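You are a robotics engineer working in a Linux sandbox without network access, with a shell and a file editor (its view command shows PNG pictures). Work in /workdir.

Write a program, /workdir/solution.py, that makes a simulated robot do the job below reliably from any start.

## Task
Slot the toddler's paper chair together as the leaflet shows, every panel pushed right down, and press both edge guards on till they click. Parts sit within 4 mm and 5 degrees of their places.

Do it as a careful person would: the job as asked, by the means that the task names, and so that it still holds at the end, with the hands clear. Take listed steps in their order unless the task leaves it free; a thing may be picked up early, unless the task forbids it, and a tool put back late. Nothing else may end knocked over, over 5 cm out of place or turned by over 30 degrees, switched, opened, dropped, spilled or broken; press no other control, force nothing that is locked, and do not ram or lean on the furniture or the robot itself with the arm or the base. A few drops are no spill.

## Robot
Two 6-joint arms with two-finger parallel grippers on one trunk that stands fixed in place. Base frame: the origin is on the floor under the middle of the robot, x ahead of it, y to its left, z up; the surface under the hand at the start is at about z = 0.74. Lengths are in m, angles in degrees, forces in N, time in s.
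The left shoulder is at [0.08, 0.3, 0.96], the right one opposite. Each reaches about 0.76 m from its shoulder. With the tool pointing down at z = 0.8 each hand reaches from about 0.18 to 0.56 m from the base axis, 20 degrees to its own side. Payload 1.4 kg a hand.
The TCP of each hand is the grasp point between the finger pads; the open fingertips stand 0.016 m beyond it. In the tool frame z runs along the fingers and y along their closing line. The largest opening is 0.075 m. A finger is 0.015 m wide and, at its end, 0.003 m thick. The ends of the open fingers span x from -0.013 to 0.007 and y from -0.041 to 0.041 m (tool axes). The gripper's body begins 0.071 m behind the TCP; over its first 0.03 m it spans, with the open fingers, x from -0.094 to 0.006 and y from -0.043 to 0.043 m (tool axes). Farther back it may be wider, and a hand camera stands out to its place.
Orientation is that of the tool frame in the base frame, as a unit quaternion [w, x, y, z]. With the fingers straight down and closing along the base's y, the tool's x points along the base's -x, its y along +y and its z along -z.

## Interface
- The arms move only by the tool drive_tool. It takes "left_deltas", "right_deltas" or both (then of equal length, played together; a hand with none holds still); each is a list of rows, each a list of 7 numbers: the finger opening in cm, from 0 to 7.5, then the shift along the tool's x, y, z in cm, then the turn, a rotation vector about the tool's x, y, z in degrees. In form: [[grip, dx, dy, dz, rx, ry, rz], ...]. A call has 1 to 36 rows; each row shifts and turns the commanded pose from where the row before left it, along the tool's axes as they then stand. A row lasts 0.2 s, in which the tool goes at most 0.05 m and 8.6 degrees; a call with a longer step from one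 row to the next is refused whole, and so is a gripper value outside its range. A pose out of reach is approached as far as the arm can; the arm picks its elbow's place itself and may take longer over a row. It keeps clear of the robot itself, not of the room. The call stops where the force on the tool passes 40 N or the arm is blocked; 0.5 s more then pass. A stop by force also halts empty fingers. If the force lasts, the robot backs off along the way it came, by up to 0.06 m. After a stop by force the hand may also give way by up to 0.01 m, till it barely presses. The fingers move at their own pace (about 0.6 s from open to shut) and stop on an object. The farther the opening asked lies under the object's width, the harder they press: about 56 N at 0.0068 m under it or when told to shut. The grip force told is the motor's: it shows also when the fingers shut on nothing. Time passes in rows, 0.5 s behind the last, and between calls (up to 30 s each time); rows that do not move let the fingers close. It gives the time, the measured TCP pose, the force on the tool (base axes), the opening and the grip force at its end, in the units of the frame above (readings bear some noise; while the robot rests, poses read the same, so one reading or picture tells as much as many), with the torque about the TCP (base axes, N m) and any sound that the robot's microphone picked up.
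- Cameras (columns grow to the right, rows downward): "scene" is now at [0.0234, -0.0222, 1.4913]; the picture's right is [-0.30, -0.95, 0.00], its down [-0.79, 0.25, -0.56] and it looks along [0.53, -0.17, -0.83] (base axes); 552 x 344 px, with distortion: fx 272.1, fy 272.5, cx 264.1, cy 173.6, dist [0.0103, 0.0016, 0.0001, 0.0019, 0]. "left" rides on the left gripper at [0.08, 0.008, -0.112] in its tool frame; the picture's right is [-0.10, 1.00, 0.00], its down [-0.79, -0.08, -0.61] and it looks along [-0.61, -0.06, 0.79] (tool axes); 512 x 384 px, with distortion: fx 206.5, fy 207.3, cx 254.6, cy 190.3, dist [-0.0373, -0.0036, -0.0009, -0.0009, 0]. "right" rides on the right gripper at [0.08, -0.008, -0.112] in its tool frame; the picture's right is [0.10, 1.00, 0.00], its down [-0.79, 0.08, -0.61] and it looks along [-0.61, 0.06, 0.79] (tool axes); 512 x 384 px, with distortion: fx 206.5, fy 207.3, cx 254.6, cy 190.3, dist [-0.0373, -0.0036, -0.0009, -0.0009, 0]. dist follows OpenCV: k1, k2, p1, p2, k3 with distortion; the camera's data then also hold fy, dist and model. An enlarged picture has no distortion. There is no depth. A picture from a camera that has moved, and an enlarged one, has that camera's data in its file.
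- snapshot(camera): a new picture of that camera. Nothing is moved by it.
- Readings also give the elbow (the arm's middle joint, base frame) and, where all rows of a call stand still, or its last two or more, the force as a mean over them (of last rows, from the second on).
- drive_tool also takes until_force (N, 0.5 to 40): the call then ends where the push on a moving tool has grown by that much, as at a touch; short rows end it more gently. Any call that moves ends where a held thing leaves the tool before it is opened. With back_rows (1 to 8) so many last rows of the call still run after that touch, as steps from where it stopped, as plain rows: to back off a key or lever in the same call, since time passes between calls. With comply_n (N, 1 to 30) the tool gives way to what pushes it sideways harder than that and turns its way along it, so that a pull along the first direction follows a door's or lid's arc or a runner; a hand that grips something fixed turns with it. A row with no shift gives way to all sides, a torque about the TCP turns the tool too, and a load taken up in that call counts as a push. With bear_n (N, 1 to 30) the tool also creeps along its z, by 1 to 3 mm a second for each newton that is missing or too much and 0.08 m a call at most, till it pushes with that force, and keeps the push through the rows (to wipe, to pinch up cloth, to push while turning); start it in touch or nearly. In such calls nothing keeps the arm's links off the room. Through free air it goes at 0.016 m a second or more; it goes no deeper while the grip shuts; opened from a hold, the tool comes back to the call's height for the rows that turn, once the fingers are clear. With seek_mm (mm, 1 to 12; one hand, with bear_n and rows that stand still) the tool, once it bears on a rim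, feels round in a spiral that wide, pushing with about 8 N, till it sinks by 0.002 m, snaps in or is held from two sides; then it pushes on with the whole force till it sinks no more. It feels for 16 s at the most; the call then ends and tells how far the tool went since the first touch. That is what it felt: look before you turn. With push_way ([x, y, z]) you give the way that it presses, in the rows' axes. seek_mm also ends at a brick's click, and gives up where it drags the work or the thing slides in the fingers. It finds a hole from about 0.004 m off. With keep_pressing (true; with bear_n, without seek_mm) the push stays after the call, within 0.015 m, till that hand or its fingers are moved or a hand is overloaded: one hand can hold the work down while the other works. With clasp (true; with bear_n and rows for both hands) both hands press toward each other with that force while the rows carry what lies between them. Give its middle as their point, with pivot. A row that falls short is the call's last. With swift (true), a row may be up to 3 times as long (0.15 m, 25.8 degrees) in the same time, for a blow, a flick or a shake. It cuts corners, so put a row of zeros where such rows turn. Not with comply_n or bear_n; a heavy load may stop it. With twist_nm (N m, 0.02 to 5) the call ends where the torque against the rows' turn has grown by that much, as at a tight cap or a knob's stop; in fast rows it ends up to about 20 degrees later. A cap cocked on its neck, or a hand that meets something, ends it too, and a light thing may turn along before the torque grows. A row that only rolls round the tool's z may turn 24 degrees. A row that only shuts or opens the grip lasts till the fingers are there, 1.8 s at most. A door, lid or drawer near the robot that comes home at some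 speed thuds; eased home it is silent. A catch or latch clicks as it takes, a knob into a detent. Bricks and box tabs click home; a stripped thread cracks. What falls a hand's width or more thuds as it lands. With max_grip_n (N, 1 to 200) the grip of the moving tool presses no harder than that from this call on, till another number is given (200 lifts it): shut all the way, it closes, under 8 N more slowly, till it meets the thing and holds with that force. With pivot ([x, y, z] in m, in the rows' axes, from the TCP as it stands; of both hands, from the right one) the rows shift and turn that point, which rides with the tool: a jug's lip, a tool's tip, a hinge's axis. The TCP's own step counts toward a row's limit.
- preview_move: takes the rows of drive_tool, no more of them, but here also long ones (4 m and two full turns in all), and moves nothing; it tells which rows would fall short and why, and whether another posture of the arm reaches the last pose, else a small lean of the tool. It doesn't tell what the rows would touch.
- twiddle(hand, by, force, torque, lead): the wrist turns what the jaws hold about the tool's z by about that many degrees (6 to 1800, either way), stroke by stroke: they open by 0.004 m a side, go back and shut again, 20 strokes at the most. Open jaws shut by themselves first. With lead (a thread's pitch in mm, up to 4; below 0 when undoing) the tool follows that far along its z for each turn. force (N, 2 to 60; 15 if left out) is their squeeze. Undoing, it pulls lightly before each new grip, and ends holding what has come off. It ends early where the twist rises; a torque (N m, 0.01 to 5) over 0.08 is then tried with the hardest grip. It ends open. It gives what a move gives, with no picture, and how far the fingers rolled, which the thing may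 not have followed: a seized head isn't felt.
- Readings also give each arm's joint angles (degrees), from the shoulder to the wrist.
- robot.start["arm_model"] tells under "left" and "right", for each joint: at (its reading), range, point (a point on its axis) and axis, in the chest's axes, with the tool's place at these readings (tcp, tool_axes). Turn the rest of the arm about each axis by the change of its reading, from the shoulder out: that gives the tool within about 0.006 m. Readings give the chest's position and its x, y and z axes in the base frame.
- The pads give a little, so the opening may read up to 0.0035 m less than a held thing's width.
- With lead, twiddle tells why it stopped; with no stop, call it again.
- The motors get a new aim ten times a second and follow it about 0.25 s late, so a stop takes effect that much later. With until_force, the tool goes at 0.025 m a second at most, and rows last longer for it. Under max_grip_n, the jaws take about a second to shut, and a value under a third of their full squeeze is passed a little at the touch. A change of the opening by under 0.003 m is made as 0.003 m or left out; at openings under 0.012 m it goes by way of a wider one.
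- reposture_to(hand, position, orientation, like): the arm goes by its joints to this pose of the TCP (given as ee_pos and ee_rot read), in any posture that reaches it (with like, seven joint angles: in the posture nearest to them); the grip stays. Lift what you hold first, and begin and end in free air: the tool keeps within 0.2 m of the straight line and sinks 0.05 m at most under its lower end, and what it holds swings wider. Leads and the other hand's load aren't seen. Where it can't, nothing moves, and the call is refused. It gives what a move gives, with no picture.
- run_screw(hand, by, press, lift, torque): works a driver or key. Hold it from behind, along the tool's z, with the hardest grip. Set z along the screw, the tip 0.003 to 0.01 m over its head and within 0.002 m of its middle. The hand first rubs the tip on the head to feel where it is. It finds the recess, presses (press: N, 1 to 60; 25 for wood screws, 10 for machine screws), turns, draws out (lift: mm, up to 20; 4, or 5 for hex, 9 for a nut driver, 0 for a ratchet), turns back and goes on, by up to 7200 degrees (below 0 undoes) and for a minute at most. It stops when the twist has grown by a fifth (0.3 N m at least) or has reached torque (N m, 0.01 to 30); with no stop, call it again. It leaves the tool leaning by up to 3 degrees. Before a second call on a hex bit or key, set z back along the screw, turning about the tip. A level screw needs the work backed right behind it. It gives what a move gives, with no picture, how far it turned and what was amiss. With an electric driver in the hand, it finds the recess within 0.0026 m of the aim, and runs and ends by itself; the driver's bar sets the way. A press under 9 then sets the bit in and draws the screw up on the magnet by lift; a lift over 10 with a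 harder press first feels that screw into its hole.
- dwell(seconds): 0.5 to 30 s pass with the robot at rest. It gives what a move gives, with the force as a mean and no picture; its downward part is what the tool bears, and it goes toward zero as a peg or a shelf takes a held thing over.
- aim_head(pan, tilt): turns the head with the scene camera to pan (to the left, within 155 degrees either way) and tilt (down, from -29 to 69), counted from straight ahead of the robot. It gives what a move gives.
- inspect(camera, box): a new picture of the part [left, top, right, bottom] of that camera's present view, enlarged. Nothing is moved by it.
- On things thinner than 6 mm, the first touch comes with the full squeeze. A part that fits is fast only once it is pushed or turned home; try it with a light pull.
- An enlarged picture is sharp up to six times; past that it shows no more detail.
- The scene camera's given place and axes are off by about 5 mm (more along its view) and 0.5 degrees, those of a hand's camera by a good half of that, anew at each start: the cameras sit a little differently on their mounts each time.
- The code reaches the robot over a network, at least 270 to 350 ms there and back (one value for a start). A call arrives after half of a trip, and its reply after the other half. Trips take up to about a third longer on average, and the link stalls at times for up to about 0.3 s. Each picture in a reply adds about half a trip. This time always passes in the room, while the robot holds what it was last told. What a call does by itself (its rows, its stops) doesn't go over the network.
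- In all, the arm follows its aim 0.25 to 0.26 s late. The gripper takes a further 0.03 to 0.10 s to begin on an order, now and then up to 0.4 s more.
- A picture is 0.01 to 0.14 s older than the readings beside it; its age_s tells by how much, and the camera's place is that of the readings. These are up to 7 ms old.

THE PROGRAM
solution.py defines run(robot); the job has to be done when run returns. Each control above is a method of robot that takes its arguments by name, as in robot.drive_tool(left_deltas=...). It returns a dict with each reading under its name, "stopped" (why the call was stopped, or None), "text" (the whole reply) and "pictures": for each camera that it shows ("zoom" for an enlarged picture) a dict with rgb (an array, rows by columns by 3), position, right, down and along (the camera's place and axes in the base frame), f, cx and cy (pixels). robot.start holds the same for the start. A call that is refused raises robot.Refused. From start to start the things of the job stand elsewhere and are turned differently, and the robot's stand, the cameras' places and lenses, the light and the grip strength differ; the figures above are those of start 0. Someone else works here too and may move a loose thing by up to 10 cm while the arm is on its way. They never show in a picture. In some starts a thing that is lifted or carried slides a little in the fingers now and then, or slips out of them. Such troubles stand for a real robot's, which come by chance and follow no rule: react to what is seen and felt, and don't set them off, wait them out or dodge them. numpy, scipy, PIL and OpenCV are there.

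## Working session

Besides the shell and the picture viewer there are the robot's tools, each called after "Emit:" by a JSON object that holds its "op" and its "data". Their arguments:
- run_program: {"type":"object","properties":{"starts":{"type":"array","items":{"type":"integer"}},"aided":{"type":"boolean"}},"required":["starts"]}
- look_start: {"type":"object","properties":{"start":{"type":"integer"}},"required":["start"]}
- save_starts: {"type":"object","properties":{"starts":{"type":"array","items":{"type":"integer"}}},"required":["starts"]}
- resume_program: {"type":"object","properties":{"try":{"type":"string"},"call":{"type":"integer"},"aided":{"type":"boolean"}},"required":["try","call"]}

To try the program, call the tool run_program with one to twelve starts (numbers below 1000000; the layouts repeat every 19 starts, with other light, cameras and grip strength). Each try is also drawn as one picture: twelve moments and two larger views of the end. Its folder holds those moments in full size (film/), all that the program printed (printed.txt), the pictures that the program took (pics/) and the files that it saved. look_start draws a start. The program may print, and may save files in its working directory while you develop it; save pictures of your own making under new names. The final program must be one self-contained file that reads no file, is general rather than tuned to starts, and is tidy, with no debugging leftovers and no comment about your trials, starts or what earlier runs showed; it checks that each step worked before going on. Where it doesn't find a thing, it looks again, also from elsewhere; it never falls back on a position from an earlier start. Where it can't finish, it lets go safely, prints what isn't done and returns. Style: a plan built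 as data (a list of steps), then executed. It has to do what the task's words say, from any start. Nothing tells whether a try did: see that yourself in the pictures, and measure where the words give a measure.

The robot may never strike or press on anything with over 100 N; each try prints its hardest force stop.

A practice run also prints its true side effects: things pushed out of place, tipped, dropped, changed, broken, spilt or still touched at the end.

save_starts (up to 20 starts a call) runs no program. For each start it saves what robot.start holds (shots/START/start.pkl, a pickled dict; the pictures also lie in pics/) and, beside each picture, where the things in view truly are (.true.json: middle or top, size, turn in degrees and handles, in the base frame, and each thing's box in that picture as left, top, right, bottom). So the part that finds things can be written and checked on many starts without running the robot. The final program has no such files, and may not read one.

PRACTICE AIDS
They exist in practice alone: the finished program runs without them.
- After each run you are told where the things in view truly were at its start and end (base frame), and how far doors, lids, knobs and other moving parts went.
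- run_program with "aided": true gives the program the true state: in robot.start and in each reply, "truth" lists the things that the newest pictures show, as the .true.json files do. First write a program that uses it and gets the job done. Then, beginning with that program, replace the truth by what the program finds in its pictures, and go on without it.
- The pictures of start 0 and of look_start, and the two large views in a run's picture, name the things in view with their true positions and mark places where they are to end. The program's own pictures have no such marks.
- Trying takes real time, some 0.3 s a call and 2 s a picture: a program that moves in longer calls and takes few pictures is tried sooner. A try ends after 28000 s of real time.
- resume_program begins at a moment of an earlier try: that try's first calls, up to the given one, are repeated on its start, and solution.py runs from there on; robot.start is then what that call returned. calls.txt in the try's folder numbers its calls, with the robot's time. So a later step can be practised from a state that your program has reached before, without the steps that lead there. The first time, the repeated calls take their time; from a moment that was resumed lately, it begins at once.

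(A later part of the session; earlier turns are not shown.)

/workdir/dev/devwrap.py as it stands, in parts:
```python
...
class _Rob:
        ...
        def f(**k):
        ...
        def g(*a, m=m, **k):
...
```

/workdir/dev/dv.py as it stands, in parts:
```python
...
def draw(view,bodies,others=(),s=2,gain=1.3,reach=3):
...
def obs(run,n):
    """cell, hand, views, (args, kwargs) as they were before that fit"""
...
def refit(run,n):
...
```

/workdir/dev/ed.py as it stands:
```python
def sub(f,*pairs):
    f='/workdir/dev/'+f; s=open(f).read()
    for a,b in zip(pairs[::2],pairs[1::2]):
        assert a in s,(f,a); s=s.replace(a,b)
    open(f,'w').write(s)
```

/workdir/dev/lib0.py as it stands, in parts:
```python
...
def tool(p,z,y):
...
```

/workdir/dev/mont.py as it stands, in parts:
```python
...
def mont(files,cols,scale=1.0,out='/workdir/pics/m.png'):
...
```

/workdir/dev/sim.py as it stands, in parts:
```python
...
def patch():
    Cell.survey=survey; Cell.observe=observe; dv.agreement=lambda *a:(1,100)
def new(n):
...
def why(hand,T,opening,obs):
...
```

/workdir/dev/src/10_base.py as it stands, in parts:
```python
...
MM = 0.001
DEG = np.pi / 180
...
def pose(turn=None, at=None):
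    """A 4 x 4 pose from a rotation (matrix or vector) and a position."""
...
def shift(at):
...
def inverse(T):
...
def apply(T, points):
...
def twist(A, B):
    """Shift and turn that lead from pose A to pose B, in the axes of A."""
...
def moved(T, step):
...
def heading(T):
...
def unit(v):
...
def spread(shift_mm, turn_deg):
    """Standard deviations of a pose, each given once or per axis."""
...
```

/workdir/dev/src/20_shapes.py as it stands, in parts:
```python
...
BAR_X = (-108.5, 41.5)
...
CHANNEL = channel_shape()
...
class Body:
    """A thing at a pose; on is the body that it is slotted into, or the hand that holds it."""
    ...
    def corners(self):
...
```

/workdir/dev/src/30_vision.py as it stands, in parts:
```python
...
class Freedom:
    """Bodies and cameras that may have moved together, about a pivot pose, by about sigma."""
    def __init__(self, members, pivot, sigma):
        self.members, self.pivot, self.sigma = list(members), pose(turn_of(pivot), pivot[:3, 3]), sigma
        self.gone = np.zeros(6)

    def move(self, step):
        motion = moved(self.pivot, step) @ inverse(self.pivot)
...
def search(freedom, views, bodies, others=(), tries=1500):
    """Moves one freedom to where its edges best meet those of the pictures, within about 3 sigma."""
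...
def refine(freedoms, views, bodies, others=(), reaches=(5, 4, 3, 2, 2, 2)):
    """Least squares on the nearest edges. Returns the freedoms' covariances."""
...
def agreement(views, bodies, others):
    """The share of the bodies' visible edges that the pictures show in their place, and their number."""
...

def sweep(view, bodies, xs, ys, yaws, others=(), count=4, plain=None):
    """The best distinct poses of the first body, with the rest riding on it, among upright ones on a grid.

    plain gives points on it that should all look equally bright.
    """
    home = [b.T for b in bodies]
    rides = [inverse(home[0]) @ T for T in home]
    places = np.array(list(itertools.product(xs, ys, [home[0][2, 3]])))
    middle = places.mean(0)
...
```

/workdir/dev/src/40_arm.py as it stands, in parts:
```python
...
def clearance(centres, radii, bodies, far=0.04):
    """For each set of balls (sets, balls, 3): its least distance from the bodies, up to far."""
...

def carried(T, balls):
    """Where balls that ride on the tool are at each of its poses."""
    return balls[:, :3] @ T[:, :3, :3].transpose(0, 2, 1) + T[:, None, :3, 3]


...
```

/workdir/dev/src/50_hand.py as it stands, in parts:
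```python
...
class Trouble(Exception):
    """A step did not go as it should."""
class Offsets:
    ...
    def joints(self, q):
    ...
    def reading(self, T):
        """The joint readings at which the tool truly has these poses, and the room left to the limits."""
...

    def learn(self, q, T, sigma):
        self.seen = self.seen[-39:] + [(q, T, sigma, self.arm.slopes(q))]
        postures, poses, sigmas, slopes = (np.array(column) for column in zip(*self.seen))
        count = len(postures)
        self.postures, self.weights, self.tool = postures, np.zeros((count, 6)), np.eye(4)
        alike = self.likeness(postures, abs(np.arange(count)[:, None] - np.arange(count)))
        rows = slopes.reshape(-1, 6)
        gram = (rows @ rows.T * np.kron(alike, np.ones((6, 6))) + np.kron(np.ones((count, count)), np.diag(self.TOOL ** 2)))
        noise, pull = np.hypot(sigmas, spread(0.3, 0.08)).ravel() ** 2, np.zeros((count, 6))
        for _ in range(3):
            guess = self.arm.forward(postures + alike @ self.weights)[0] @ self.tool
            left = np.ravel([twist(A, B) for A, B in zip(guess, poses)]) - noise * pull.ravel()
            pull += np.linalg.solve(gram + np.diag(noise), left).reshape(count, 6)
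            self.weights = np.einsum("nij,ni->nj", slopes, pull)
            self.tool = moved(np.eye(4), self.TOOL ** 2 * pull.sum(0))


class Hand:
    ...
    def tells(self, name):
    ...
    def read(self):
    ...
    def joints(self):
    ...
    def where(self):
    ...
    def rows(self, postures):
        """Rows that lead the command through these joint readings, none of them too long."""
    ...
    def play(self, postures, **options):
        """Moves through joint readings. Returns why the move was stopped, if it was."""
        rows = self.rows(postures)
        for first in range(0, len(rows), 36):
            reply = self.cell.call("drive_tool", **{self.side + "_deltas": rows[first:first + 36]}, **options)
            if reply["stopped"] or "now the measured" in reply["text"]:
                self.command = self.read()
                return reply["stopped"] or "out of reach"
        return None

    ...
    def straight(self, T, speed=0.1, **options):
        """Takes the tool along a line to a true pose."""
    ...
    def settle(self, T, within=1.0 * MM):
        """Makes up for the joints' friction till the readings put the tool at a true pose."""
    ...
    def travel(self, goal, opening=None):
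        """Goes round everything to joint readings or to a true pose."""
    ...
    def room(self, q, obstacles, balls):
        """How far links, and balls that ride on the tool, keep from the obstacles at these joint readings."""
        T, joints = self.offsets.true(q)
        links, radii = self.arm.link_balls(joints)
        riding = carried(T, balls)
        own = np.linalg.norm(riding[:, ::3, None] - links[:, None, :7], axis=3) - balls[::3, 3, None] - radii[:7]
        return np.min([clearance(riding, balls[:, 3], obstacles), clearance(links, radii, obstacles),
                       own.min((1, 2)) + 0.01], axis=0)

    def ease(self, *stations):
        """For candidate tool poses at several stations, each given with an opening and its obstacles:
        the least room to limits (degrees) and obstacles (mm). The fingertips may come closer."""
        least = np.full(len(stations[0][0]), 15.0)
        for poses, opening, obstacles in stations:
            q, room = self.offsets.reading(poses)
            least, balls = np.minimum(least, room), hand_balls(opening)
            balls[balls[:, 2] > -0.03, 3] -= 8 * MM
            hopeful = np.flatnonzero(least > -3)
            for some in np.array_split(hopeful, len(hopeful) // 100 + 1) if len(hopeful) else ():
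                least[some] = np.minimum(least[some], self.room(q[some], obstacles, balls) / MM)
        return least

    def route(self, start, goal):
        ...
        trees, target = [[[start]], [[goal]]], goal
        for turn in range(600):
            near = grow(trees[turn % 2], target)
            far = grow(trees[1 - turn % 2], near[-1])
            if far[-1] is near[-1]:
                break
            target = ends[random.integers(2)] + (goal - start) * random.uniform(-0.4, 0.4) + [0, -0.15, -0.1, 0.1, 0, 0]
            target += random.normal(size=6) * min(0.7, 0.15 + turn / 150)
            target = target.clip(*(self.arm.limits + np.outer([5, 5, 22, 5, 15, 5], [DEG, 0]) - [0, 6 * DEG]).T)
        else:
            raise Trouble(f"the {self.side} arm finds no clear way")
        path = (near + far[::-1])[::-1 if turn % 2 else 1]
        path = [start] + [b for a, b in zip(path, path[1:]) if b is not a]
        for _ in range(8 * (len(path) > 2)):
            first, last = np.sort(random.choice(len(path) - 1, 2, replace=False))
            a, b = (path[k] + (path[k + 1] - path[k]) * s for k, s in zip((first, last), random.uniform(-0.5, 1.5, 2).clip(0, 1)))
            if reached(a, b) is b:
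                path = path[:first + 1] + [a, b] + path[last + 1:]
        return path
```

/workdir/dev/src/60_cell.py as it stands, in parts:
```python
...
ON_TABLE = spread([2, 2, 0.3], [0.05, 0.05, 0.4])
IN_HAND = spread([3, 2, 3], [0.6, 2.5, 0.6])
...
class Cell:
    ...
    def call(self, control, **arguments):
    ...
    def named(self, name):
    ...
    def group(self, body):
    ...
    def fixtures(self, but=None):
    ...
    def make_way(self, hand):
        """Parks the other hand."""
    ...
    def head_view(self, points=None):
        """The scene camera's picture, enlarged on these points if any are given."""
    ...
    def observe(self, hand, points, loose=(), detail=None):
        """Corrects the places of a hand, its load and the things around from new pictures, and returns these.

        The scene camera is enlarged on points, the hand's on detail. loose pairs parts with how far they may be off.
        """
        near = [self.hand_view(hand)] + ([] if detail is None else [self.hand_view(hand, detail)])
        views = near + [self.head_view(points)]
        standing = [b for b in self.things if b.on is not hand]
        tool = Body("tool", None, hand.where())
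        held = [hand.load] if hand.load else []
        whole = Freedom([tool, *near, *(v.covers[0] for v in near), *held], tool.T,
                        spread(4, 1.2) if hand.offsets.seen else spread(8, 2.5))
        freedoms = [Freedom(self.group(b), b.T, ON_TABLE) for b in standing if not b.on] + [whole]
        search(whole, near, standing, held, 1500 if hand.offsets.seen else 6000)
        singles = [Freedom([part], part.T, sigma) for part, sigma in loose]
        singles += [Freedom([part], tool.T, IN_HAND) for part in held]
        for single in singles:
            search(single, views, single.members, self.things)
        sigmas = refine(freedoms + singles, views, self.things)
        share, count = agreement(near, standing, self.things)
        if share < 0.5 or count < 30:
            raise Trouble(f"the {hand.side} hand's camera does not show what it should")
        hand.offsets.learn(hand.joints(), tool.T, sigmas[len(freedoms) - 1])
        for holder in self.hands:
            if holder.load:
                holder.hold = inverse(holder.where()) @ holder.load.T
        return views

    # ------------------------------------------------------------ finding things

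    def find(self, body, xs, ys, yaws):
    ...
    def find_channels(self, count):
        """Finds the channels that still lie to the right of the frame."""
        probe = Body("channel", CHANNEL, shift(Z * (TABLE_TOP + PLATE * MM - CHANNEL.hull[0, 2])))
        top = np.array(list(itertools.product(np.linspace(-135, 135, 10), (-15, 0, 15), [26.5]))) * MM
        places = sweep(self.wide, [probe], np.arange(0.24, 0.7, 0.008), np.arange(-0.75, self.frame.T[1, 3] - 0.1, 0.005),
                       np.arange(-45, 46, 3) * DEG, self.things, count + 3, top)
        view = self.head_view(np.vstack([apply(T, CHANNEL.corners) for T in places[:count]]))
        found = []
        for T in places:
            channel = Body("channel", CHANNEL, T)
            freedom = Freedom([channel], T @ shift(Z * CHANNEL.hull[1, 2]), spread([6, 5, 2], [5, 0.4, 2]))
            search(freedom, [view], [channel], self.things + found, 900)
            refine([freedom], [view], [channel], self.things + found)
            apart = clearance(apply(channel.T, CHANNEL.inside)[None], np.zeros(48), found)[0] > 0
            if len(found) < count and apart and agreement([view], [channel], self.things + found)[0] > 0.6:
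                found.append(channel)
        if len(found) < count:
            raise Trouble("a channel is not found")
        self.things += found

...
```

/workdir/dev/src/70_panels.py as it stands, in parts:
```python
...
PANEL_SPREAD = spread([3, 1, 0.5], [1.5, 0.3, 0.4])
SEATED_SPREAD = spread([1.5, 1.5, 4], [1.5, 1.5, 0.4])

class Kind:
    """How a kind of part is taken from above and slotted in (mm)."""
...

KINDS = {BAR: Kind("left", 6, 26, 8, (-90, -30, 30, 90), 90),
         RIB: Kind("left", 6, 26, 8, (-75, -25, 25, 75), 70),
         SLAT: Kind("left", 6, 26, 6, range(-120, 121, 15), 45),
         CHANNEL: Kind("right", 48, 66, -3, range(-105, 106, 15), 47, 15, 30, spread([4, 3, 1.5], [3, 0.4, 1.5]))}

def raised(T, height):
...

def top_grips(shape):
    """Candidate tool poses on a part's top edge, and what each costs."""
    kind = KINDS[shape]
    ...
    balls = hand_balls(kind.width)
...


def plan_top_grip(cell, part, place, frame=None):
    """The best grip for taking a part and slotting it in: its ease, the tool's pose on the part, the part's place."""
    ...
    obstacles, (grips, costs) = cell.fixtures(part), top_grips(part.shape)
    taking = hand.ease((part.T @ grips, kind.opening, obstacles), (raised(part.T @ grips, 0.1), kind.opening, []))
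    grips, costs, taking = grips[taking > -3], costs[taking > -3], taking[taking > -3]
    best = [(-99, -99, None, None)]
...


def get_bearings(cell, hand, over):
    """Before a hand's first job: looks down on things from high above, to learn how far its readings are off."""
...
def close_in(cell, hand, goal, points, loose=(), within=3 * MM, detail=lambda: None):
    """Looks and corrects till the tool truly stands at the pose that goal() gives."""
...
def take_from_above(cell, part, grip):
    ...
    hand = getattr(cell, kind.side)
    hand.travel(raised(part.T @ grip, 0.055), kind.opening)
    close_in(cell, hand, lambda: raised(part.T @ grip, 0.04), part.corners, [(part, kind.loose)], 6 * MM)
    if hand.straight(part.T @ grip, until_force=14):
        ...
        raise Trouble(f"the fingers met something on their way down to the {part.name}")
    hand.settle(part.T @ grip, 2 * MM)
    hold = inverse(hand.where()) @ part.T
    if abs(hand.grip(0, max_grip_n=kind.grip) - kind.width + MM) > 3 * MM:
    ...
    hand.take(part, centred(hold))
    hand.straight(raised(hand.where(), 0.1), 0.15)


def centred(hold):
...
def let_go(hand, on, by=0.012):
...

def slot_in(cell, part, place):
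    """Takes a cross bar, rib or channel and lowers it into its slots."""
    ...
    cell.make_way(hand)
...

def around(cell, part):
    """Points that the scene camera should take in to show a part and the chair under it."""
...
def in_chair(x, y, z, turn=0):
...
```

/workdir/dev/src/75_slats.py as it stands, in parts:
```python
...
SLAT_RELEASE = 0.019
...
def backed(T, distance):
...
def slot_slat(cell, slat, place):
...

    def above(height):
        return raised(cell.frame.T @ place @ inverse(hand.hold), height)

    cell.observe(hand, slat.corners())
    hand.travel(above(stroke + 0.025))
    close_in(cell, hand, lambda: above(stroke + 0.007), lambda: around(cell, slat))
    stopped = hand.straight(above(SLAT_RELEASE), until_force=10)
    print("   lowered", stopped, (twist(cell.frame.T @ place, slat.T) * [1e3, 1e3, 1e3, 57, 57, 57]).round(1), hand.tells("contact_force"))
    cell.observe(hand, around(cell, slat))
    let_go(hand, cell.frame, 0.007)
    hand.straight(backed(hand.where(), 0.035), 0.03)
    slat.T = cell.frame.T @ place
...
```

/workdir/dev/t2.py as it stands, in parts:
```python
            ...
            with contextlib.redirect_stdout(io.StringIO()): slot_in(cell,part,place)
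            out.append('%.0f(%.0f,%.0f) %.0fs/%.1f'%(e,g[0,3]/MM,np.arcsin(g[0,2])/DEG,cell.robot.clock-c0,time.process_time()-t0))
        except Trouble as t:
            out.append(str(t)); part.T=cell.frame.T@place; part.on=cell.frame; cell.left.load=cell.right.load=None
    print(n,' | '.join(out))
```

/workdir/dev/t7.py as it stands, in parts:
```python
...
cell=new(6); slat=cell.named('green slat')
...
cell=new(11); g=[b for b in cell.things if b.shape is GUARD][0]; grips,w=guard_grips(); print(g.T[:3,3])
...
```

View /workdir/pics/m.png

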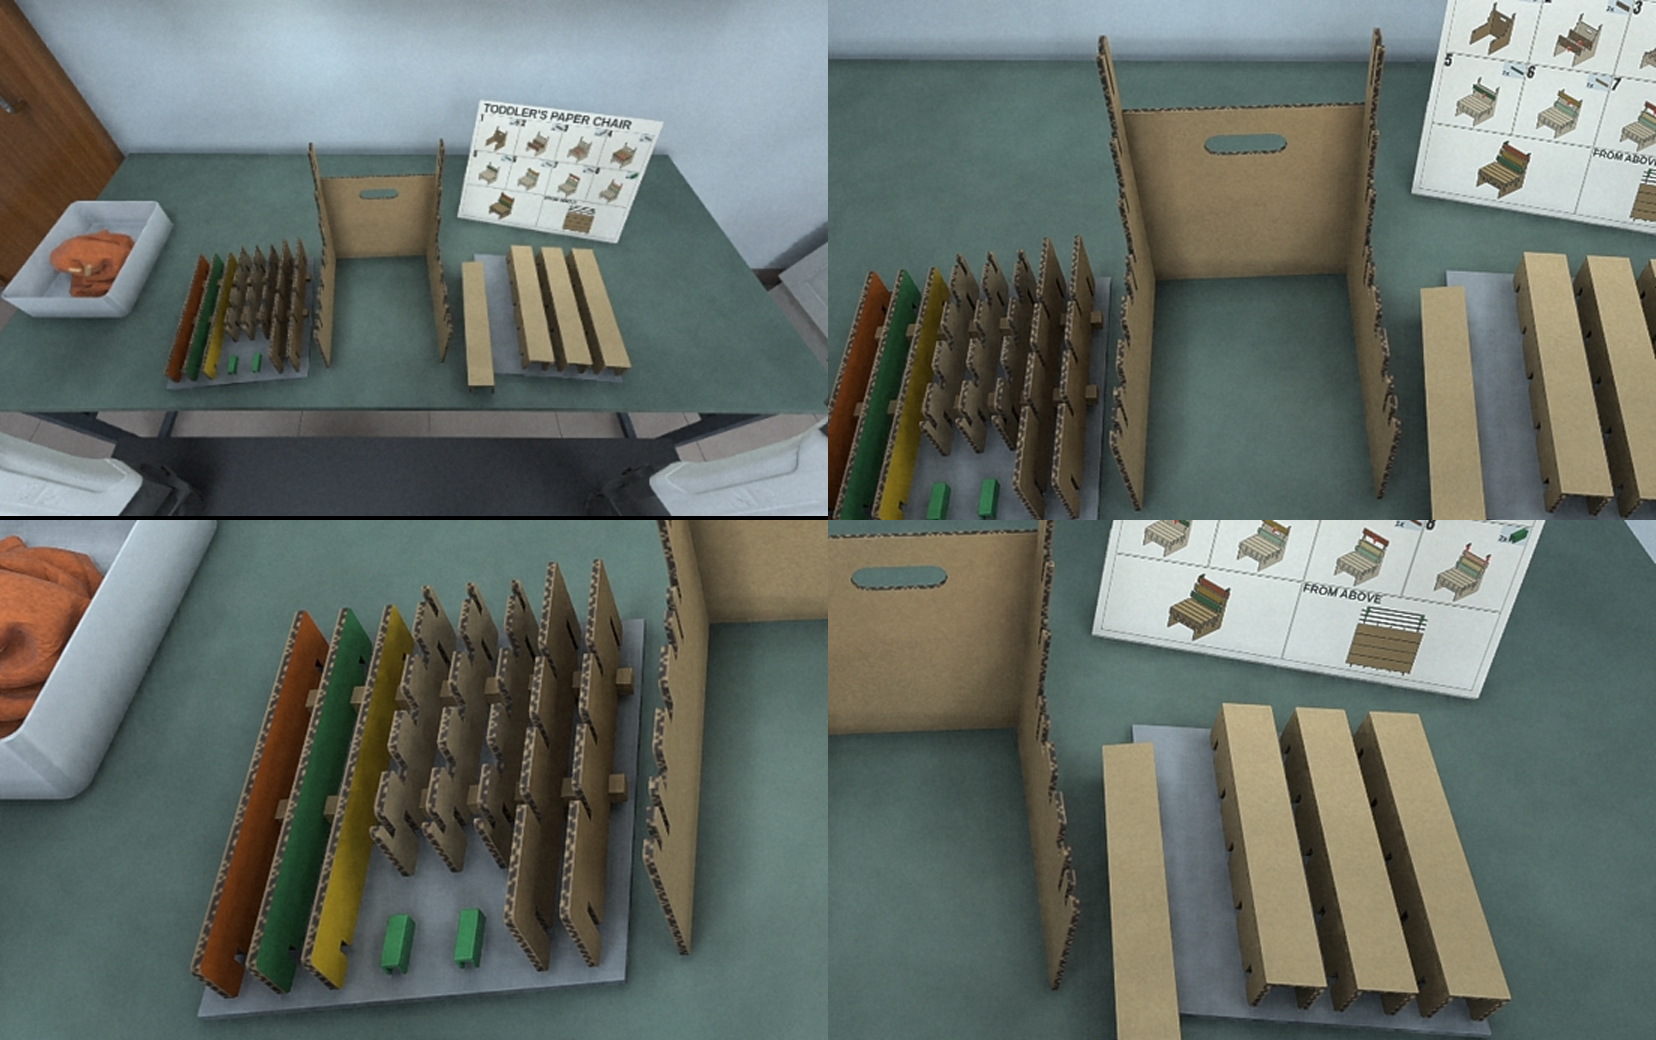

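```bash
cd /workdir/dev; cat > e5.py <<'E'
from ed import sub
sub('src/30_vision.py',
'''        self.gone = np.zeros(6)

    def move(self, step):''','''        self.gone, self.home = np.zeros(6), self.pivot

    def move_to(self, pivot):
        self.move(twist(self.pivot, pivot))
        self.gone = twist(self.home, self.pivot)

    def move(self, step):''',
'''def sweep(view''','''def match(freedom, views, bodies, others, widths, enough):
    """Fits one freedom, searching ever more widely till enough of the edges agree. Returns their share.

    A wider search has to do clearly better to be believed.
    """
    best, sigma = None, freedom.sigma
    for width in widths:
        freedom.move_to(freedom.home)
        freedom.sigma = sigma * width
        if width >= 1:
            search(freedom, views, bodies, others, int(1500 * width))
        refine([freedom], views, bodies, others, (3, 2, 2))
        share, count = agreement(views, bodies, [*bodies, *others])
        if best is None or share > best[0] + 0.05 + 3 / max(count, 1):
            best = share, freedom.pivot, freedom.sigma
        if best[0] >= enough:
            break
    freedom.move_to(best[1])
    freedom.sigma = best[2]
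    return best[0]


def sweep(view''')
sub('src/50_hand.py',
'''    def learn(self, q, T, sigma):''','''    def doubt(self, T):
        """From 0 to 1: how unlike all postures seen so far the one for this pose is."""
        return np.linalg.norm(self.postures - self.reading(T)[0], axis=1).min(initial=1.2) / 1.2

    def learn(self, q, T, sigma):''',
'''        rows = self.rows(postures)
        for first in range(0, len(rows), 36):
            reply = self.cell.call("drive_tool", **{self.side + "_deltas": rows[first:first + 36]}, **options)
            if reply["stopped"] or "now the measured" in reply["text"]:
                self.command = self.read()
                return reply["stopped"] or "out of reach"
''','''        start, rows = self.command, self.rows(postures)
        for first in range(0, len(rows), 36):
            reply = self.cell.call("drive_tool", **{self.side + "_deltas": rows[first:first + 36]}, **options)
            if "row's line" in (reply["stopped"] or ""):
                way = twist(start, self.command)
                self.command = moved(start, way * (twist(start, self.read())[:3] @ way[:3] / max(way[:3] @ way[:3], 1e-9)).clip(0, 1))
                return reply["stopped"]
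            if reply["stopped"] or "now the measured" in reply["text"] or "out of reach" in reply["text"]:
                self.command = self.read()
                return reply["stopped"] or "out of reach"
''',
'''        return np.min([clearance(riding, balls[:, 3], obstacles), clearance(links, radii, obstacles),
                       own.min((1, 2)) + 0.01], axis=0)''',
'''        ahead = ((joints[:, 3] - joints[:, 0]) * unit(joints[:, 0] - self.arm.base)).sum(1)
        return np.min([clearance(riding, balls[:, 3], obstacles), clearance(links, radii, obstacles),
                       own.min((1, 2)) + 0.01, ahead - 0.07], axis=0)''',
'''            target = target.clip(*(self.arm.limits + np.outer([5, 5, 22, 5, 15, 5], [DEG, 0]) - [0, 6 * DEG]).T)
''','''            target = target.clip(*(self.arm.limits + np.outer([5, 55, 22, 5, 15, 5], [DEG, 0]) - [0, 6 * DEG]).T)
''',
'''        for _ in range(8 * (len(path) > 2)):
            first, last''','''        for _ in range(24):
            if len(path) < 3:
                break
            first, last''')
sub('src/60_cell.py',
'''        whole = Freedom([tool, *near, *(v.covers[0] for v in near), *held], tool.T,
                        spread(4, 1.2) if hand.offsets.seen else spread(8, 2.5))
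        freedoms = [Freedom(self.group(b), b.T, ON_TABLE) for b in standing if not b.on] + [whole]
        search(whole, near, standing, held, 1500 if hand.offsets.seen else 6000)
        singles = [Freedom([part], part.T, sigma) for part, sigma in loose]
        singles += [Freedom([part], tool.T, IN_HAND) for part in held]
        for single in singles:
            search(single, views, single.members, self.things)
        sigmas = refine(freedoms + singles, views, self.things)
        share, count = agreement(near, standing, self.things)
        if share < 0.5 or count < 30:
''','''        freedoms = [Freedom(self.group(b), b.T, ON_TABLE) for b in standing if not b.on]
        for freedom in freedoms[:2]:
            if agreement(views[-1:], freedom.members, self.things)[1] > 100:
                if match(freedom, views[-1:], freedom.members, self.things, (0.9, 4), 0.68) < 0.55:
                    raise Trouble(f"the {freedom.members[0].name} is not where it was")
        doubt = hand.offsets.doubt(tool.T)
        freedoms.append(Freedom([tool, *near, *(v.covers[0] for v in near), *held], tool.T, spread(3 + 5 * doubt, 0.9 + 1.4 * doubt)))
        match(freedoms[-1], near, standing, held, (1, 1.6, 2.6), 0.66)
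        singles = [Freedom([part], part.T, sigma) for part, sigma in loose]
        for single in singles:
            match(single, views, single.members, self.things, (1, 2.5), 0.66)
        for part in held:
            singles.append(Freedom([part], tool.T, IN_HAND))
            match(singles[-1], views, held, self.things, (0.3, 1, 2.5), 0.85)
        sigmas = refine(freedoms + singles, views, self.things, reaches=(3, 3, 2, 2, 2, 2))
        share, count = agreement(near, standing, self.things)
        if share < 0.52 or count < 20:
''',
'''        view = self.head_view(np.vstack([apply(T, CHANNEL.corners) for T in places[:count]]))
        found = []
        for T in places:
            channel = Body("channel", CHANNEL, T)
''','''        found = []
        for T in places:
            channel = Body("channel", CHANNEL, T)
            if len(found) == count or overlap(channel, found) > 0.3:
                continue
            view = self.head_view(channel.corners())
''',
'''            apart = clearance(apply(channel.T, CHANNEL.inside)[None], np.zeros(48), found)[0] > 0
            if len(found) < count and apart and agreement([view], [channel], self.things + found)[0] > 0.6:
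''','''            if overlap(channel, found) < 0.05 and agreement([view], [channel], self.things + found)[0] > 0.6:
''',
'self.things, count + 3, top)','self.things, count + 8, top)')
sub('src/40_arm.py',
'''def carried(T, balls):''','''def overlap(body, others):
    """The share of a body that lies within the outer bounds of others."""
    points = apply(body.T, body.shape.inside)
    return sum(np.mean(((local > other.shape.hull[0]) & (local < other.shape.hull[1])).all(1))
               for other in others for local in [apply(inverse(other.T), points)])


def carried(T, balls):''')
E
python3 e5.py; cat > a.py <<'E'
from dv import *
for a in sys.argv[1:]:
    r,n=a.split(':'); c0,h0,*_=obs(r,int(n)); t0=time.process_time(); cell,hand,views=refit(r,int(n))
    if hand.load: print('    hold',tw(twist(inverse(h0.hold),inverse(hand.hold))),[np.round(agreement([v],[hand.load],cell.things),2) for v in views])
    print('   ',round(time.process_time()-t0,1))
E
python3 a.py 010_start11:14 010_start8:{11,26,50,73,96,103,123,140,143}
```

```text
010_start11 14 14.5 9.4 15.3 -0.1 1.1 0.3 [array([  0.77, 792.  ]), array([  0.77, 553.  ])]
    0.9
010_start8 11 0.3 1.3 2.9 -1.3 -0.8 1.0 [array([   0.8, 1143. ]), array([   0.85, 1354.  ])]
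    0.8
010_start8 26 -4.3 -1.6 4.3 -0.3 0.9 -0.2 [array([  0.82, 449.  ]), array([  0.9, 923. ])]
    hold -0.7 -0.4 1.1 -0.0 0.1 0.0 [array([ 0.72, 43.  ]), array([  0.95, 165.  ])]
    1.0
010_start8 50 -3.4 0.2 1.3 -0.1 0.3 -0.0 [array([  0.8, 475. ]), array([  0.87, 521.  ])]
    hold 0.6 0.2 1.1 -0.0 0.3 0.2 [array([ 0.78, 45.  ]), array([  0.84, 144.  ])]
    0.9
010_start8 73 1.0 -1.0 3.8 -0.8 -0.3 0.2 [array([  0.81, 885.  ]), array([  0.91, 516.  ])]
    hold 0.3 1.2 1.3 0.2 0.9 0.0 [array([ 0.72, 61.  ]), array([0.67, 3.  ])]
    1.0
010_start8 96 -0.1 0.1 -0.5 0.1 -0.1 -0.2 [array([   0.8, 1044. ]), array([  0.83, 930.  ])]
    hold 1.8 0.7 -0.7 0.2 -0.3 0.1 [array([ 0.66, 64.  ]), array([0.89, 9.  ])]
    1.2
010_start8 103 0.6 -0.6 -0.0 0.1 -0.0 0.1 [array([  0.78, 980.  ]), array([  0.81, 846.  ])]
    hold 0.5 -0.0 0.2 -0.0 0.0 -0.0 [array([ 0.67, 67.  ]), array([ 0.69, 13.  ])]
    1.2
010_start8 123 0.2 -0.1 -0.1 0.1 -0.1 0.1 [array([   0.7, 1129. ]), array([   0.8, 1069. ])]
    hold 0.3 0.8 2.1 0.2 1.4 0.1 [array([ 0.69, 70.  ]), array([ 0.93, 27.  ])]
    1.3
010_start8 140 -3.6 4.0 -2.4 -1.3 -3.0 0.8 [array([   0.67, 1065.  ]), array([  0.82, 980.  ])]
    0.7
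010_start8 143 0.7 0.3 -9.7 -0.2 -0.4 0.1 [array([  0.74, 494.  ]), array([  0.8, 766. ])]
    0.7
```

```bash
cd /workdir/dev; cat > a.py <<'E'
from dv import *
ims=[]
for n in (90,96):
    cell,hand,views=refit('010_start8',n); v=views[0]
    rib=cell.named('middle rib')
    im=draw(v,[rib],cell.things,s=4); raw=draw(v,[],s=4)
    ims+=[raw[:960,860:1260],im[:960,860:1260]]
mont(ims,4)
E
python3 a.py
```

```text
010_start8 90 -0.3 0.1 0.3 0.0 -0.0 -0.0 [array([  0.78, 624.  ]), array([  0.82, 577.  ])]
010_start8 96 -0.1 0.1 -0.5 0.1 -0.1 -0.2 [array([   0.8, 1044. ]), array([  0.83, 930.  ])]
```

View /workdir/pics/m.png

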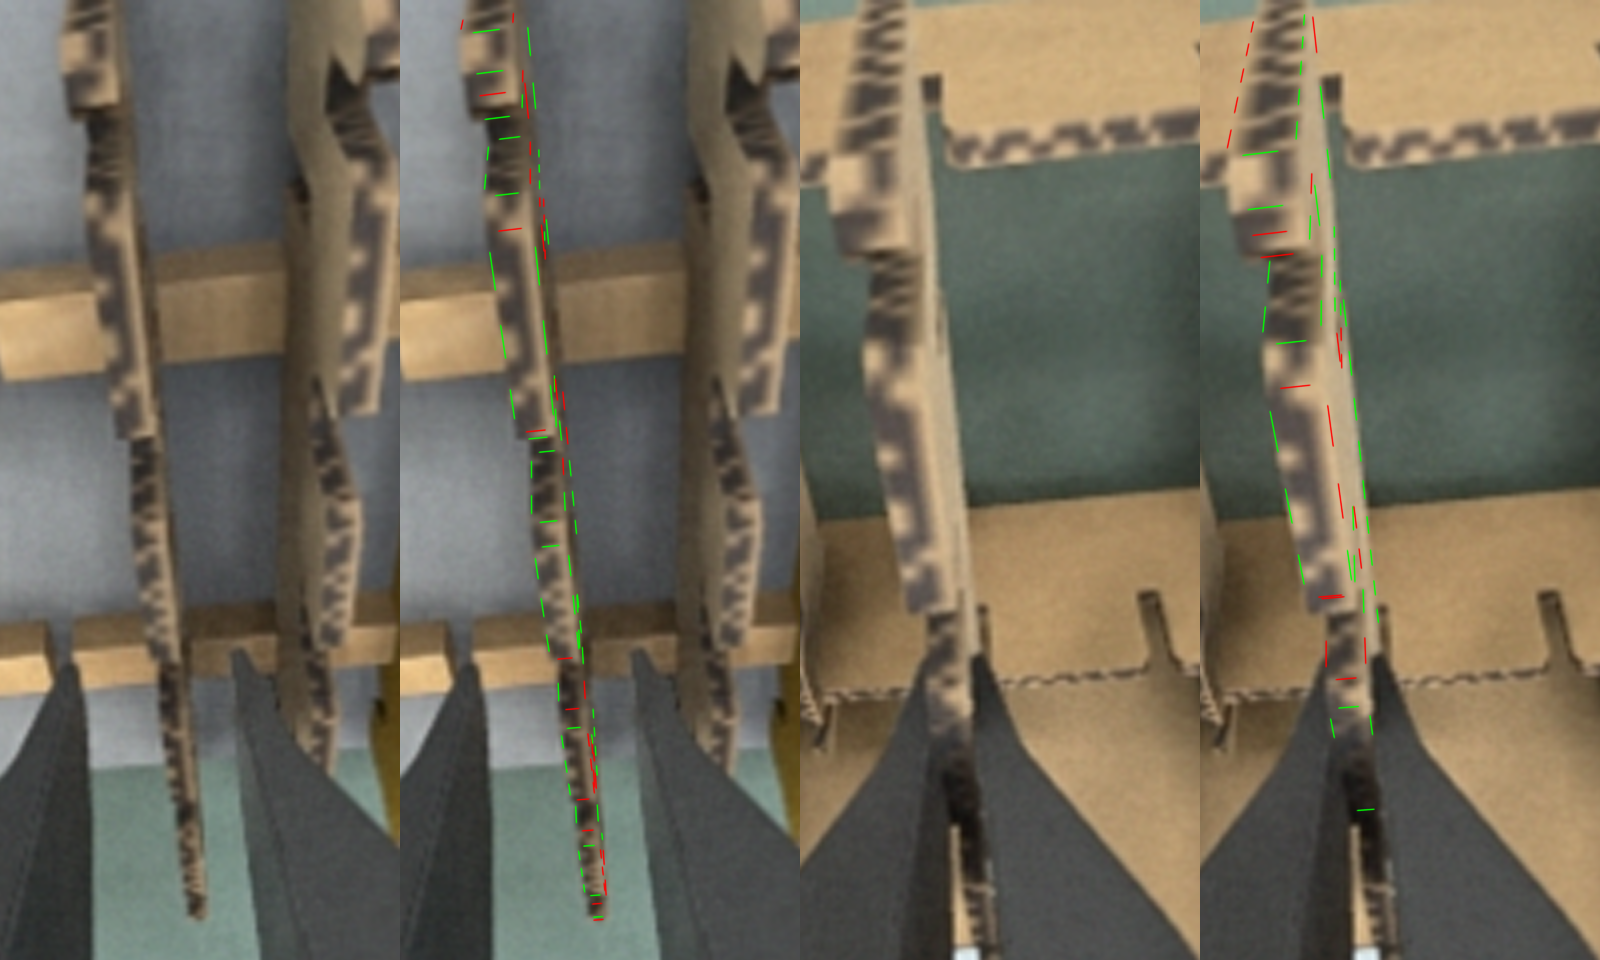

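```bash
cd /workdir/dev; cat > e5.py <<'E'
from ed import sub
sub('src/60_cell.py',
'''            match(singles[-1], views, held, self.things, (0.3, 1, 2.5), 0.85)
''','''            plain = agreement(views[-1:], held, self.things)[1] > 45
            match(singles[-1], views, held, self.things, (0.4, 1, 2.5) if plain else (0.1, 1, 2.5), 0.8 if plain else 0.5)
''')
s=open('src/70_panels.py').read()
a=s.index('def slot_in'); b=s.index('def around')
s=s[:a]+'''def lower_in(cell, hand, place, stroke, release, force=12):
    """Lowers the held part into its slots, till it meets their ends or is release above them.

    Where it catches on a rim, it is lifted a little and tried beside that spot. Returns its height.
    """
    part, beside = hand.load, np.zeros(3)

    def above(height):
        return raised(cell.frame.T @ place @ shift(beside) @ inverse(hand.hold), height)

    def height():
        return (part.T - cell.frame.T @ place)[2, 3]

    hand.travel(shift(-cell.frame.T[:3, 0] * 0.01) @ above(stroke + 0.025 + 0.02 * hand.offsets.doubt(above(stroke))))
    close_in(cell, hand, lambda: above(stroke + 0.008), lambda: around(cell, part))
    nudges = [iter((0, 4, -4, 8, -8)), iter((0, 3, -3, 6, -6))]
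    while True:
        stopped = hand.straight(above(release or -0.025), until_force=force)
        print("   lowered", bool(stopped), (twist(cell.frame.T @ place, part.T) * [1e3, 1e3, 1e3, 57, 57, 57]).round(1), hand.tells("contact_force"))
        if height() < max(release + 0.004, 0.01):
            return height()
        axis = int(height() > stroke - 0.012)
        nudge, clear = next(nudges[axis], None), height() + 0.008
        hand.straight(above(clear if nudge is not None else stroke + 0.025))
        if nudge is None:
            raise Trouble(f"the {part.name} does not go into its slots")
        if not nudge:
            cell.observe(hand, around(cell, part))
        beside[axis] = nudge * MM
        hand.straight(above(clear))
        hand.settle(above(clear))


def look_at_seat(cell, hand, part, place):
    """Looks how far a part that was let go stands off its place, at its worst corner."""
    part.T = cell.frame.T @ place
    views = cell.observe(hand, around(cell, part))
    share = match(Freedom([part], part.T, SEATED_SPREAD), views, [part], cell.things, (0.3, 1, 3), 0.8)
    print("   seated", round(share, 2), (twist(cell.frame.T @ place, part.T) * [1e3, 1e3, 1e3, 57, 57, 57]).round(1))
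    if share < 0.5:
        raise Trouble(f"the {part.name} is not in its place")
    return abs(part.corners() - apply(cell.frame.T @ place, part.shape.corners))[:, 2].max()


def slot_in(cell, part, place):
    """Takes a cross bar, rib or channel and lowers it into its slots."""
    kind = KINDS[part.shape]
    hand = getattr(cell, kind.side)
    cell.make_way(hand)
    get_bearings(cell, hand, part.on or part)
    ease, grip, way = plan_top_grip(cell, part, place)
    if ease < 0:
        raise Trouble(f"the {part.name} cannot be reached")
    print("   grip", round(ease), round(grip[0, 3] / MM), round(np.arcsin(grip[0, 2]) / DEG))
    take_from_above(cell, part, grip)
    height = lower_in(cell, hand, way, kind.stroke, kind.release)
    let_go(hand, cell.frame)
    part.T = cell.frame.T @ way
    hand.straight(raised(hand.where(), 0.05))
    if height > 3 * MM:
        look_at_seat(cell, hand, part, way)


'''+s[b:]
open('src/70_panels.py','w').write(s)
sub('src/70_panels.py',
'''    hand.travel(raised(part.T @ grip, 0.055), kind.opening)
''','''    hand.travel(raised(part.T @ grip, 0.05 + 0.025 * hand.offsets.doubt(part.T @ grip)), kind.opening)
''',
'''    hand.straight(raised(hand.where(), 0.1), 0.15)
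''','''    hand.straight(raised(hand.where(), 0.1), 0.15)
    cell.observe(hand, part.corners())
''',
'SEATED_SPREAD = spread([1.5, 1.5, 4], [1.5, 1.5, 0.4])','SEATED_SPREAD = spread([1.2, 0.8, 5], [1.0, 1.5, 0.3])')
s=open('src/75_slats.py').read()
a=s.index('    def above(height):')
s=s[:a]+'''    cell.observe(hand, slat.corners())
    lower_in(cell, hand, place, stroke, SLAT_RELEASE, 10)
    let_go(hand, cell.frame, 0.007)
    hand.straight(backed(hand.where(), 0.035), 0.03)
    look_at_seat(cell, hand, slat, place)


'''
open('src/75_slats.py','w').write(s)
sub('sim.py',"dv.agreement=lambda *a:(1,100)","dv.agreement=lambda *a:(1,100); dv.match=lambda *a:1")
sub('t2.py',"'%.0f(%.0f,%.0f) %.0fs/%.1f'%(e,g[0,3]/MM,np.arcsin(g[0,2])/DEG,cell.robot.clock-c0,time.process_time()-t0)","'%.0f(%.0f,%.0f)%.0fs'%(e,g[0,3]/MM,np.arcsin(g[0,2])/DEG,cell.robot.clock-c0)","out.append(str(t))","out.append('X %.0f '%e+str(t)[-22:])")
E
python3 e5.py; (time python3 t2.py 0 1 2 3 4 5 6 7 8 9 > /tmp/t2a.txt 2>&1) 2>&1 | grep real & python3 t2.py 10 11 12 13 14 15 16 17 18 > /tmp/t2b.txt 2>&1; wait; cat /tmp/t2a.txt /tmp/t2b.txt
```

```text
real	2m36.200s
0 13(-30,40)38s | 15(-30,20)34s | X -2  rib cannot be reached | 12(-25,45)32s | 15(-25,30)32s | 15(45,30)40s | 13(-30,50)31s | 15(-30,60)31s | 15(-45,60)32s
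1 X -79  bar cannot be reached | X -9  bar cannot be reached | 11(-25,50)29s | 12(-25,45)30s | 15(-25,45)29s | 14(-30,55)43s | 15(-30,60)32s | 15(-30,60)32s | 15(-45,60)30s
2 15(-30,30)37s | 15(-30,15)31s | 13(-25,40)32s | 15(-25,25)33s | 15(-25,15)31s | 9(15,35)40s | 12(-15,45)31s | 13(-30,50)31s | 14(-30,55)30s
3 15(-30,20)37s | 15(-30,10)31s | 15(-25,15)33s | 15(-25,10)35s | 15(-25,5)34s | 11(0,40)41s | 13(-30,50)39s | 12(-15,45)31s | 12(-15,45)30s
4 9(-30,50)38s | 15(-30,20)33s | 15(-25,30)30s | 15(-25,20)30s | 15(-25,15)29s | 15(-15,35)43s | 13(-30,50)34s | 12(0,40)30s | 15(-45,60)38s
5 8(-30,55)39s | 15(-30,20)32s | 15(-25,25)30s | 15(-25,20)31s | 15(-25,15)29s | X -99 nnel cannot be reached | 15(-30,60)34s | 15(-30,60)32s | 15(-45,60)32s
6 12(-30,45)37s | 15(-30,20)33s | 15(-25,30)32s | 15(-25,20)32s | 15(-25,15)31s | X -12 nnel cannot be reached | 15(-30,60)30s | 15(-30,60)31s | 15(-45,60)30s
7 10(-30,50)37s | 15(-30,20)34s | 13(-25,40)31s | 15(-25,25)31s | 15(-25,20)29s | 15(-15,35)41s | 14(-30,55)32s | 15(-30,60)32s | 15(-45,60)29s
8 15(-30,30)36s | 15(-30,15)31s | 15(-25,20)32s | 15(-25,15)33s | 15(-25,10)33s | 5(15,40)40s | 13(-30,50)40s | 12(-15,45)31s | 13(-30,50)30s
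9 X -21  bar cannot be reached | 15(-30,45)32s | 3(-75,60)31s | 9(-25,55)30s | 15(-25,45)29s | X -21 nnel cannot be reached | 3(-30,60)30s | 15(-30,60)30s | 15(-45,60)29s
10 10(-30,40)36s | 15(-30,20)32s | 12(-25,45)31s | 15(-25,30)29s | 15(-25,20)29s | 6(0,25)41s | 13(-30,50)32s | 14(-30,55)31s | 15(-45,60)32s
11 8(-30,55)39s | 15(-30,20)32s | 13(-25,40)30s | 15(-25,30)30s | 15(-25,20)29s | 7(-30,60)43s | 15(-30,60)34s | 15(-30,60)30s | 15(-45,60)30s
12 12(-30,40)37s | 15(-30,15)32s | 15(-25,20)29s | 15(-25,15)31s | 15(-25,10)29s | 4(-30,20)44s | 12(-15,45)32s | 13(-30,50)31s | 15(-45,60)33s
13 X -10  bar cannot be reached | 15(30,25)30s | 15(-25,15)32s | 15(-25,15)30s | 15(-25,15)29s | 15(-30,50)47s | 15(-30,60)32s | 15(-30,60)30s | 14(-30,55)31s
14 5(-30,60)41s | 15(-30,25)32s | 15(-25,35)30s | 15(-25,25)30s | 15(-25,15)29s | 11(-30,55)45s | 15(-30,60)32s | 15(-30,60)30s | 15(-45,60)30s
15 X -3  bar cannot be reached | 15(-30,30)33s | 11(-25,50)30s | 15(-25,35)30s | 15(-25,25)28s | 15(-15,40)40s | 15(-30,60)33s | 15(-30,60)31s | 15(-45,60)29s
16 1(-30,60)39s | 15(30,20)33s | 15(-25,15)32s | 15(-25,15)31s | 15(-25,20)30s | X -3 nnel cannot be reached | 15(-30,60)36s | 15(-30,60)31s | 15(-45,60)30s
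17 15(-30,30)36s | 15(-30,15)31s | 15(-25,35)30s | 15(-25,20)32s | 15(-25,15)32s | X -1 nnel cannot be reached | 13(-30,50)34s | 12(-15,45)30s | 13(-30,50)31s
18 11(-30,45)37s | 15(-30,15)33s | 15(-25,20)32s | 15(-25,15)31s | 15(-25,10)32s | 15(-15,35)45s | 15(-30,60)35s | 15(-30,60)32s | 14(-30,55)29s
```

```bash
cd /workdir/dev; cat > a.py <<'E'
from sim import *
for n in range(19):
    c=new(n); F=inverse(c.frame.T)
    ch=sorted([b for b in c.things if b.shape is CHANNEL],key=lambda b:-b.T[1,3])
    s=F@c.stand.T
    print(n,c.frame.T[:2,3].round(2),round(heading(c.frame.T)/DEG),'stand',(s[:2,3]*1e3).round().astype(int),round(heading(s)/DEG),'|',*['(%d %d y%d t%d)'%(*(F@b.T)[:2,3]*1e3,round(heading(F@b.T)/DEG),round(np.arcsin(b.T[2,1])/DEG)) for b in ch])
print([ (t['name'],t['size']) for t in c.robot.truth if 'chan' not in t['name'] and 'slat' not in t['name'] and 'rib' not in t['name']])
E
python3 a.py
```

```text
0 [ 0.41 -0.1 ] 9 stand [ 46 316] -13 | (-37 -208 y-14 t0) (-54 -278 y-14 t0) (-72 -347 y-14 t0) (-90 -417 y-14 t0)
1 [ 0.57 -0.1 ] -21 stand [-146  304] 18 | (53 -205 y23 t-12) (106 -299 y20 t0) (131 -367 y20 t0) (156 -434 y20 t0)
2 [ 0.41 -0.02] 9 stand [ 46 345] -19 | (-43 -194 y-10 t0) (-56 -265 y-10 t0) (-68 -336 y-10 t0) (-82 -424 y-12 t0)
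3 [0.37 0.08] 7 stand [ 34 330] -9 | (-19 -197 y-7 t0) (-27 -268 y-7 t0) (-36 -340 y-7 t0) (-45 -411 y-7 t0)
4 [ 0.44 -0.02] -7 stand [-78 328] 17 | (0 -212 y-2 t0) (-1 -284 y-2 t0) (-55 -351 y-1 t0) (12 -467 y-1 t12)
5 [0.48 0.05] -1 stand [  8 335] -13 | (1 -179 y6 t-12) (14 -295 y1 t0) (15 -367 y1 t0) (2 -485 y-21 t6)
6 [0.47 0.03] 3 stand [-15 304] 2 | (-71 -201 y-7 t-12) (-31 -321 y-7 t0) (-40 -393 y-7 t0) (-49 -465 y-7 t0)
7 [ 0.45 -0.05] -2 stand [-19 315] 2 | (-15 -214 y6 t0) (-8 -286 y6 t0) (0 -358 y6 t0) (-23 -477 y28 t6)
8 [0.42 0.05] 4 stand [-18 319] -2 | (-43 -188 y-1 t0) (-44 -260 y-1 t0) (-45 -332 y-1 t0) (-46 -404 y-1 t0)
9 [ 0.57 -0.08] 1 stand [-37 309] 1 | (-1 -259 y-10 t0) (-13 -329 y-10 t0) (-25 -400 y-10 t0) (-38 -471 y-10 t0)
10 [ 0.43 -0.06] 2 stand [-31 325] -10 | (-31 -189 y1 t0) (-29 -261 y1 t0) (-27 -333 y1 t0) (-25 -404 y1 t0)
11 [ 0.49 -0.  ] 3 stand [-29 326] -7 | (-44 -217 y-4 t0) (-50 -289 y-4 t0) (-55 -361 y-4 t0) (-60 -433 y-4 t0)
12 [0.41 0.02] -9 stand [-78 311] 6 | (-35 -211 y3 t-12) (34 -314 y11 t0) (47 -385 y11 t0) (61 -456 y11 t0)
13 [0.48 0.08] -9 stand [-23 333] 3 | (58 -217 y3 t0) (62 -289 y3 t0) (66 -361 y3 t0) (41 -438 y1 t0)
14 [0.5  0.01] -1 stand [ -3 316] -8 | (39 -231 y-4 t-12) (6 -333 y1 t0) (8 -405 y1 t0) (9 -477 y1 t0)
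15 [ 0.48 -0.09] -7 stand [-54 305] 9 | (-5 -244 y13 t0) (11 -313 y13 t0) (28 -384 y13 t0) (53 -475 y26 t0)
16 [0.49 0.14] 1 stand [ 27 289] -2 | (-23 -245 y6 t-12) (0 -366 y0 t0) (0 -438 y0 t0) (0 -510 y0 t0)
17 [0.44 0.03] 15 stand [ 32 369] -13 | (-95 -212 y-22 t0) (-122 -278 y-22 t0) (-148 -346 y-22 t0) (-175 -412 y-22 t0)
18 [0.43 0.02] -6 stand [ -1 305] 5 | (54 -232 y2 t0) (57 -304 y2 t0) (58 -375 y2 t0) (10 -452 y1 t0)
[('toddler chair frame', [0.246, 0.297, 0.344]), ('slotted cross bar', [0.292, 0.006, 0.09]), ('slotted cross bar', [0.292, 0.006, 0.09]), ('edge guard', [0.013, 0.036, 0.017]), ('edge guard', [0.013, 0.036, 0.017]), ('seat board', [0.28, 0.31, 0.009])]
```

```bash
cd /workdir/dev; cat > e5.py <<'E'
from ed import sub
sub('src/50_hand.py','least = np.full(len(stations[0][0]), 15.0)','least = np.full(len(stations[0][0]), 12.0)','-= 8 * MM','-= 10 * MM')
sub('src/70_panels.py',
'''    taking = hand.ease((part.T @ grips, kind.opening, obstacles), (raised(part.T @ grips, 0.1), kind.opening, []))
''','''    poses = upright(part) @ grips
    taking = hand.ease((poses, kind.opening, obstacles), (raised(poses, 0.1), kind.opening, []))
''',
'''def top_grips(shape):''','''def upright(part):
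    """A part's pose if it were stood up straight about the middle of its top."""
    top = Z * part.shape.hull[1, 2]
    return pose(np.cross(part.T[:3, 1], part.T[:3, 1] * [1, 1, 0]), apply(part.T, top)) @ pose(part.T[:3, :3]) @ shift(-top)


def top_grips(shape):''',
'''    hand.travel(raised(part.T @ grip, 0.05 + 0.025 * hand.offsets.doubt(part.T @ grip)), kind.opening)
    close_in(cell, hand, lambda: raised(part.T @ grip, 0.04), part.corners, [(part, kind.loose)], 6 * MM)
    if hand.straight(part.T @ grip, until_force=14):''','''
    def above(height):
        return raised(upright(part) @ grip, height)

    hand.travel(above(0.05 + 0.025 * hand.offsets.doubt(above(0))), kind.opening)
    close_in(cell, hand, lambda: above(0.04), part.corners, [(part, kind.loose)], 6 * MM)
    if hand.straight(above(0), until_force=14):''',
'''    hand.settle(part.T @ grip, 2 * MM)
    hold = inverse(hand.where()) @ part.T''','''    hand.settle(above(0), 2 * MM)
    hold = inverse(hand.where()) @ upright(part)''',
'Kind("right", 48, 66, -3, range(-105, 106, 15)','Kind("right", 48, 63, -3, range(-120, 121, 15)',
'BAR: Kind("left", 6, 26, 8, (-90, -30, 30, 90), 90)','BAR: Kind("left", 6, 26, 8, (-90, -76, -44, -30, -16, 16, 30, 44, 76, 90), 90)')
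E
python3 e5.py; cat > a.py <<'E'
from sim import *
for n in (13,15,9,0,5):
    cell=new(n); print('layout',n)
    part,place=(cell.named('rear bar'),in_chair(BAR_X[1],0,109,90)) if n else (cell.named('right rib'),in_chair(-33.5,-60,119))
    if n==5: part,place=max([b for b in cell.things if b.shape is CHANNEL],key=lambda b:b.T[1,3]),in_chair(41.5,0,133.5,90)
    kind=KINDS[part.shape]; hand=getattr(cell,kind.side); obs=cell.fixtures(part)
    e,g,w=plan_top_grip(cell,part,place); print(round(e),g[0,3],round(np.arcsin(g[0,2])/DEG),g[2,0]>0)
    P=cell.frame.T@w@g
    why(hand,upright(part)@g,kind.opening,obs); why(hand,P,.018,obs); why(hand,raised(P,kind.stroke+.015),.006,obs)
E
python3 a.py
```

```text
layout 13
-9 0.016 40 False
q [ -0.  26. 116.  -1.  86.  -5.] room [59.] own 75 (np.int64(36), np.int64(6)) [('front bar', 'h', 13)]
q [ 20.  55.  49.  68.  51. -76.] room [12.] own 43 (np.int64(36), np.int64(6)) [('frame', 'h', 5)]
q [ 20.  61.  14.  96.  51. -76.] room [-9.] own 18 (np.int64(36), np.int64(6)) []
layout 15
-3 -0.03 60 False
q [ 39.  22. 137. -32. 125.  23.] room [38.] own 74 (np.int64(36), np.int64(6)) [('frame', 'h', 4), ('front bar', 'h', 6)]
q [ 27.  58.  52.  39.  36. -54.] room [14.] own 62 (np.int64(36), np.int64(6)) [('frame', 'h', 5)]
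q [ 27.  66.  14.  70.  36. -54.] room [-3.] own 41 (np.int64(36), np.int64(6)) []
layout 9
-21 -0.09 60 False
q [ 38.  23. 136. -32. 124.  23.] room [39.] own 74 (np.int64(36), np.int64(6)) [('front bar', 'h', 6)]
q [ 17.  78.  14.  60.  35. -56.] room [-5.] own 49 (np.int64(36), np.int64(6)) [('frame', 'h', 1), ('front bar', 'h', 9)]
q [ 17.  67.  14.  71.  35. -56.] room [-21.] own 41 (np.int64(36), np.int64(6)) []
layout 0
-12 -0.075 45 False
q [ 30.   9. 150. -21. 108.  19.] room [25.] own 76 (np.int64(36), np.int64(6)) [('front bar', 'h', -2), ('middle rib', 'h', 12)]
q [ 71.  64.  32.  74. 134.  76.] room [3.] own 38 (np.int64(36), np.int64(6)) []
q [ 71.  65.  14.  92. 134.  76.] room [-12.] own 22 (np.int64(36), np.int64(6)) []
layout 5
-2 -0.06 50 False
q [ 32.  22. 140. -28. 110.  18.] room [35.] own 75 (np.int64(36), np.int64(6)) [('frame', 'h', -2)]
q [ 22.  47.  63.  45.  45. -56.] room [23.] own 59 (np.int64(36), np.int64(6)) [('frame', 'h', -7)]
q [ 22.  48.  48.  59.  45. -56.] room [12.] own 50 (np.int64(36), np.int64(6)) [('frame', 'h', 11)]
```

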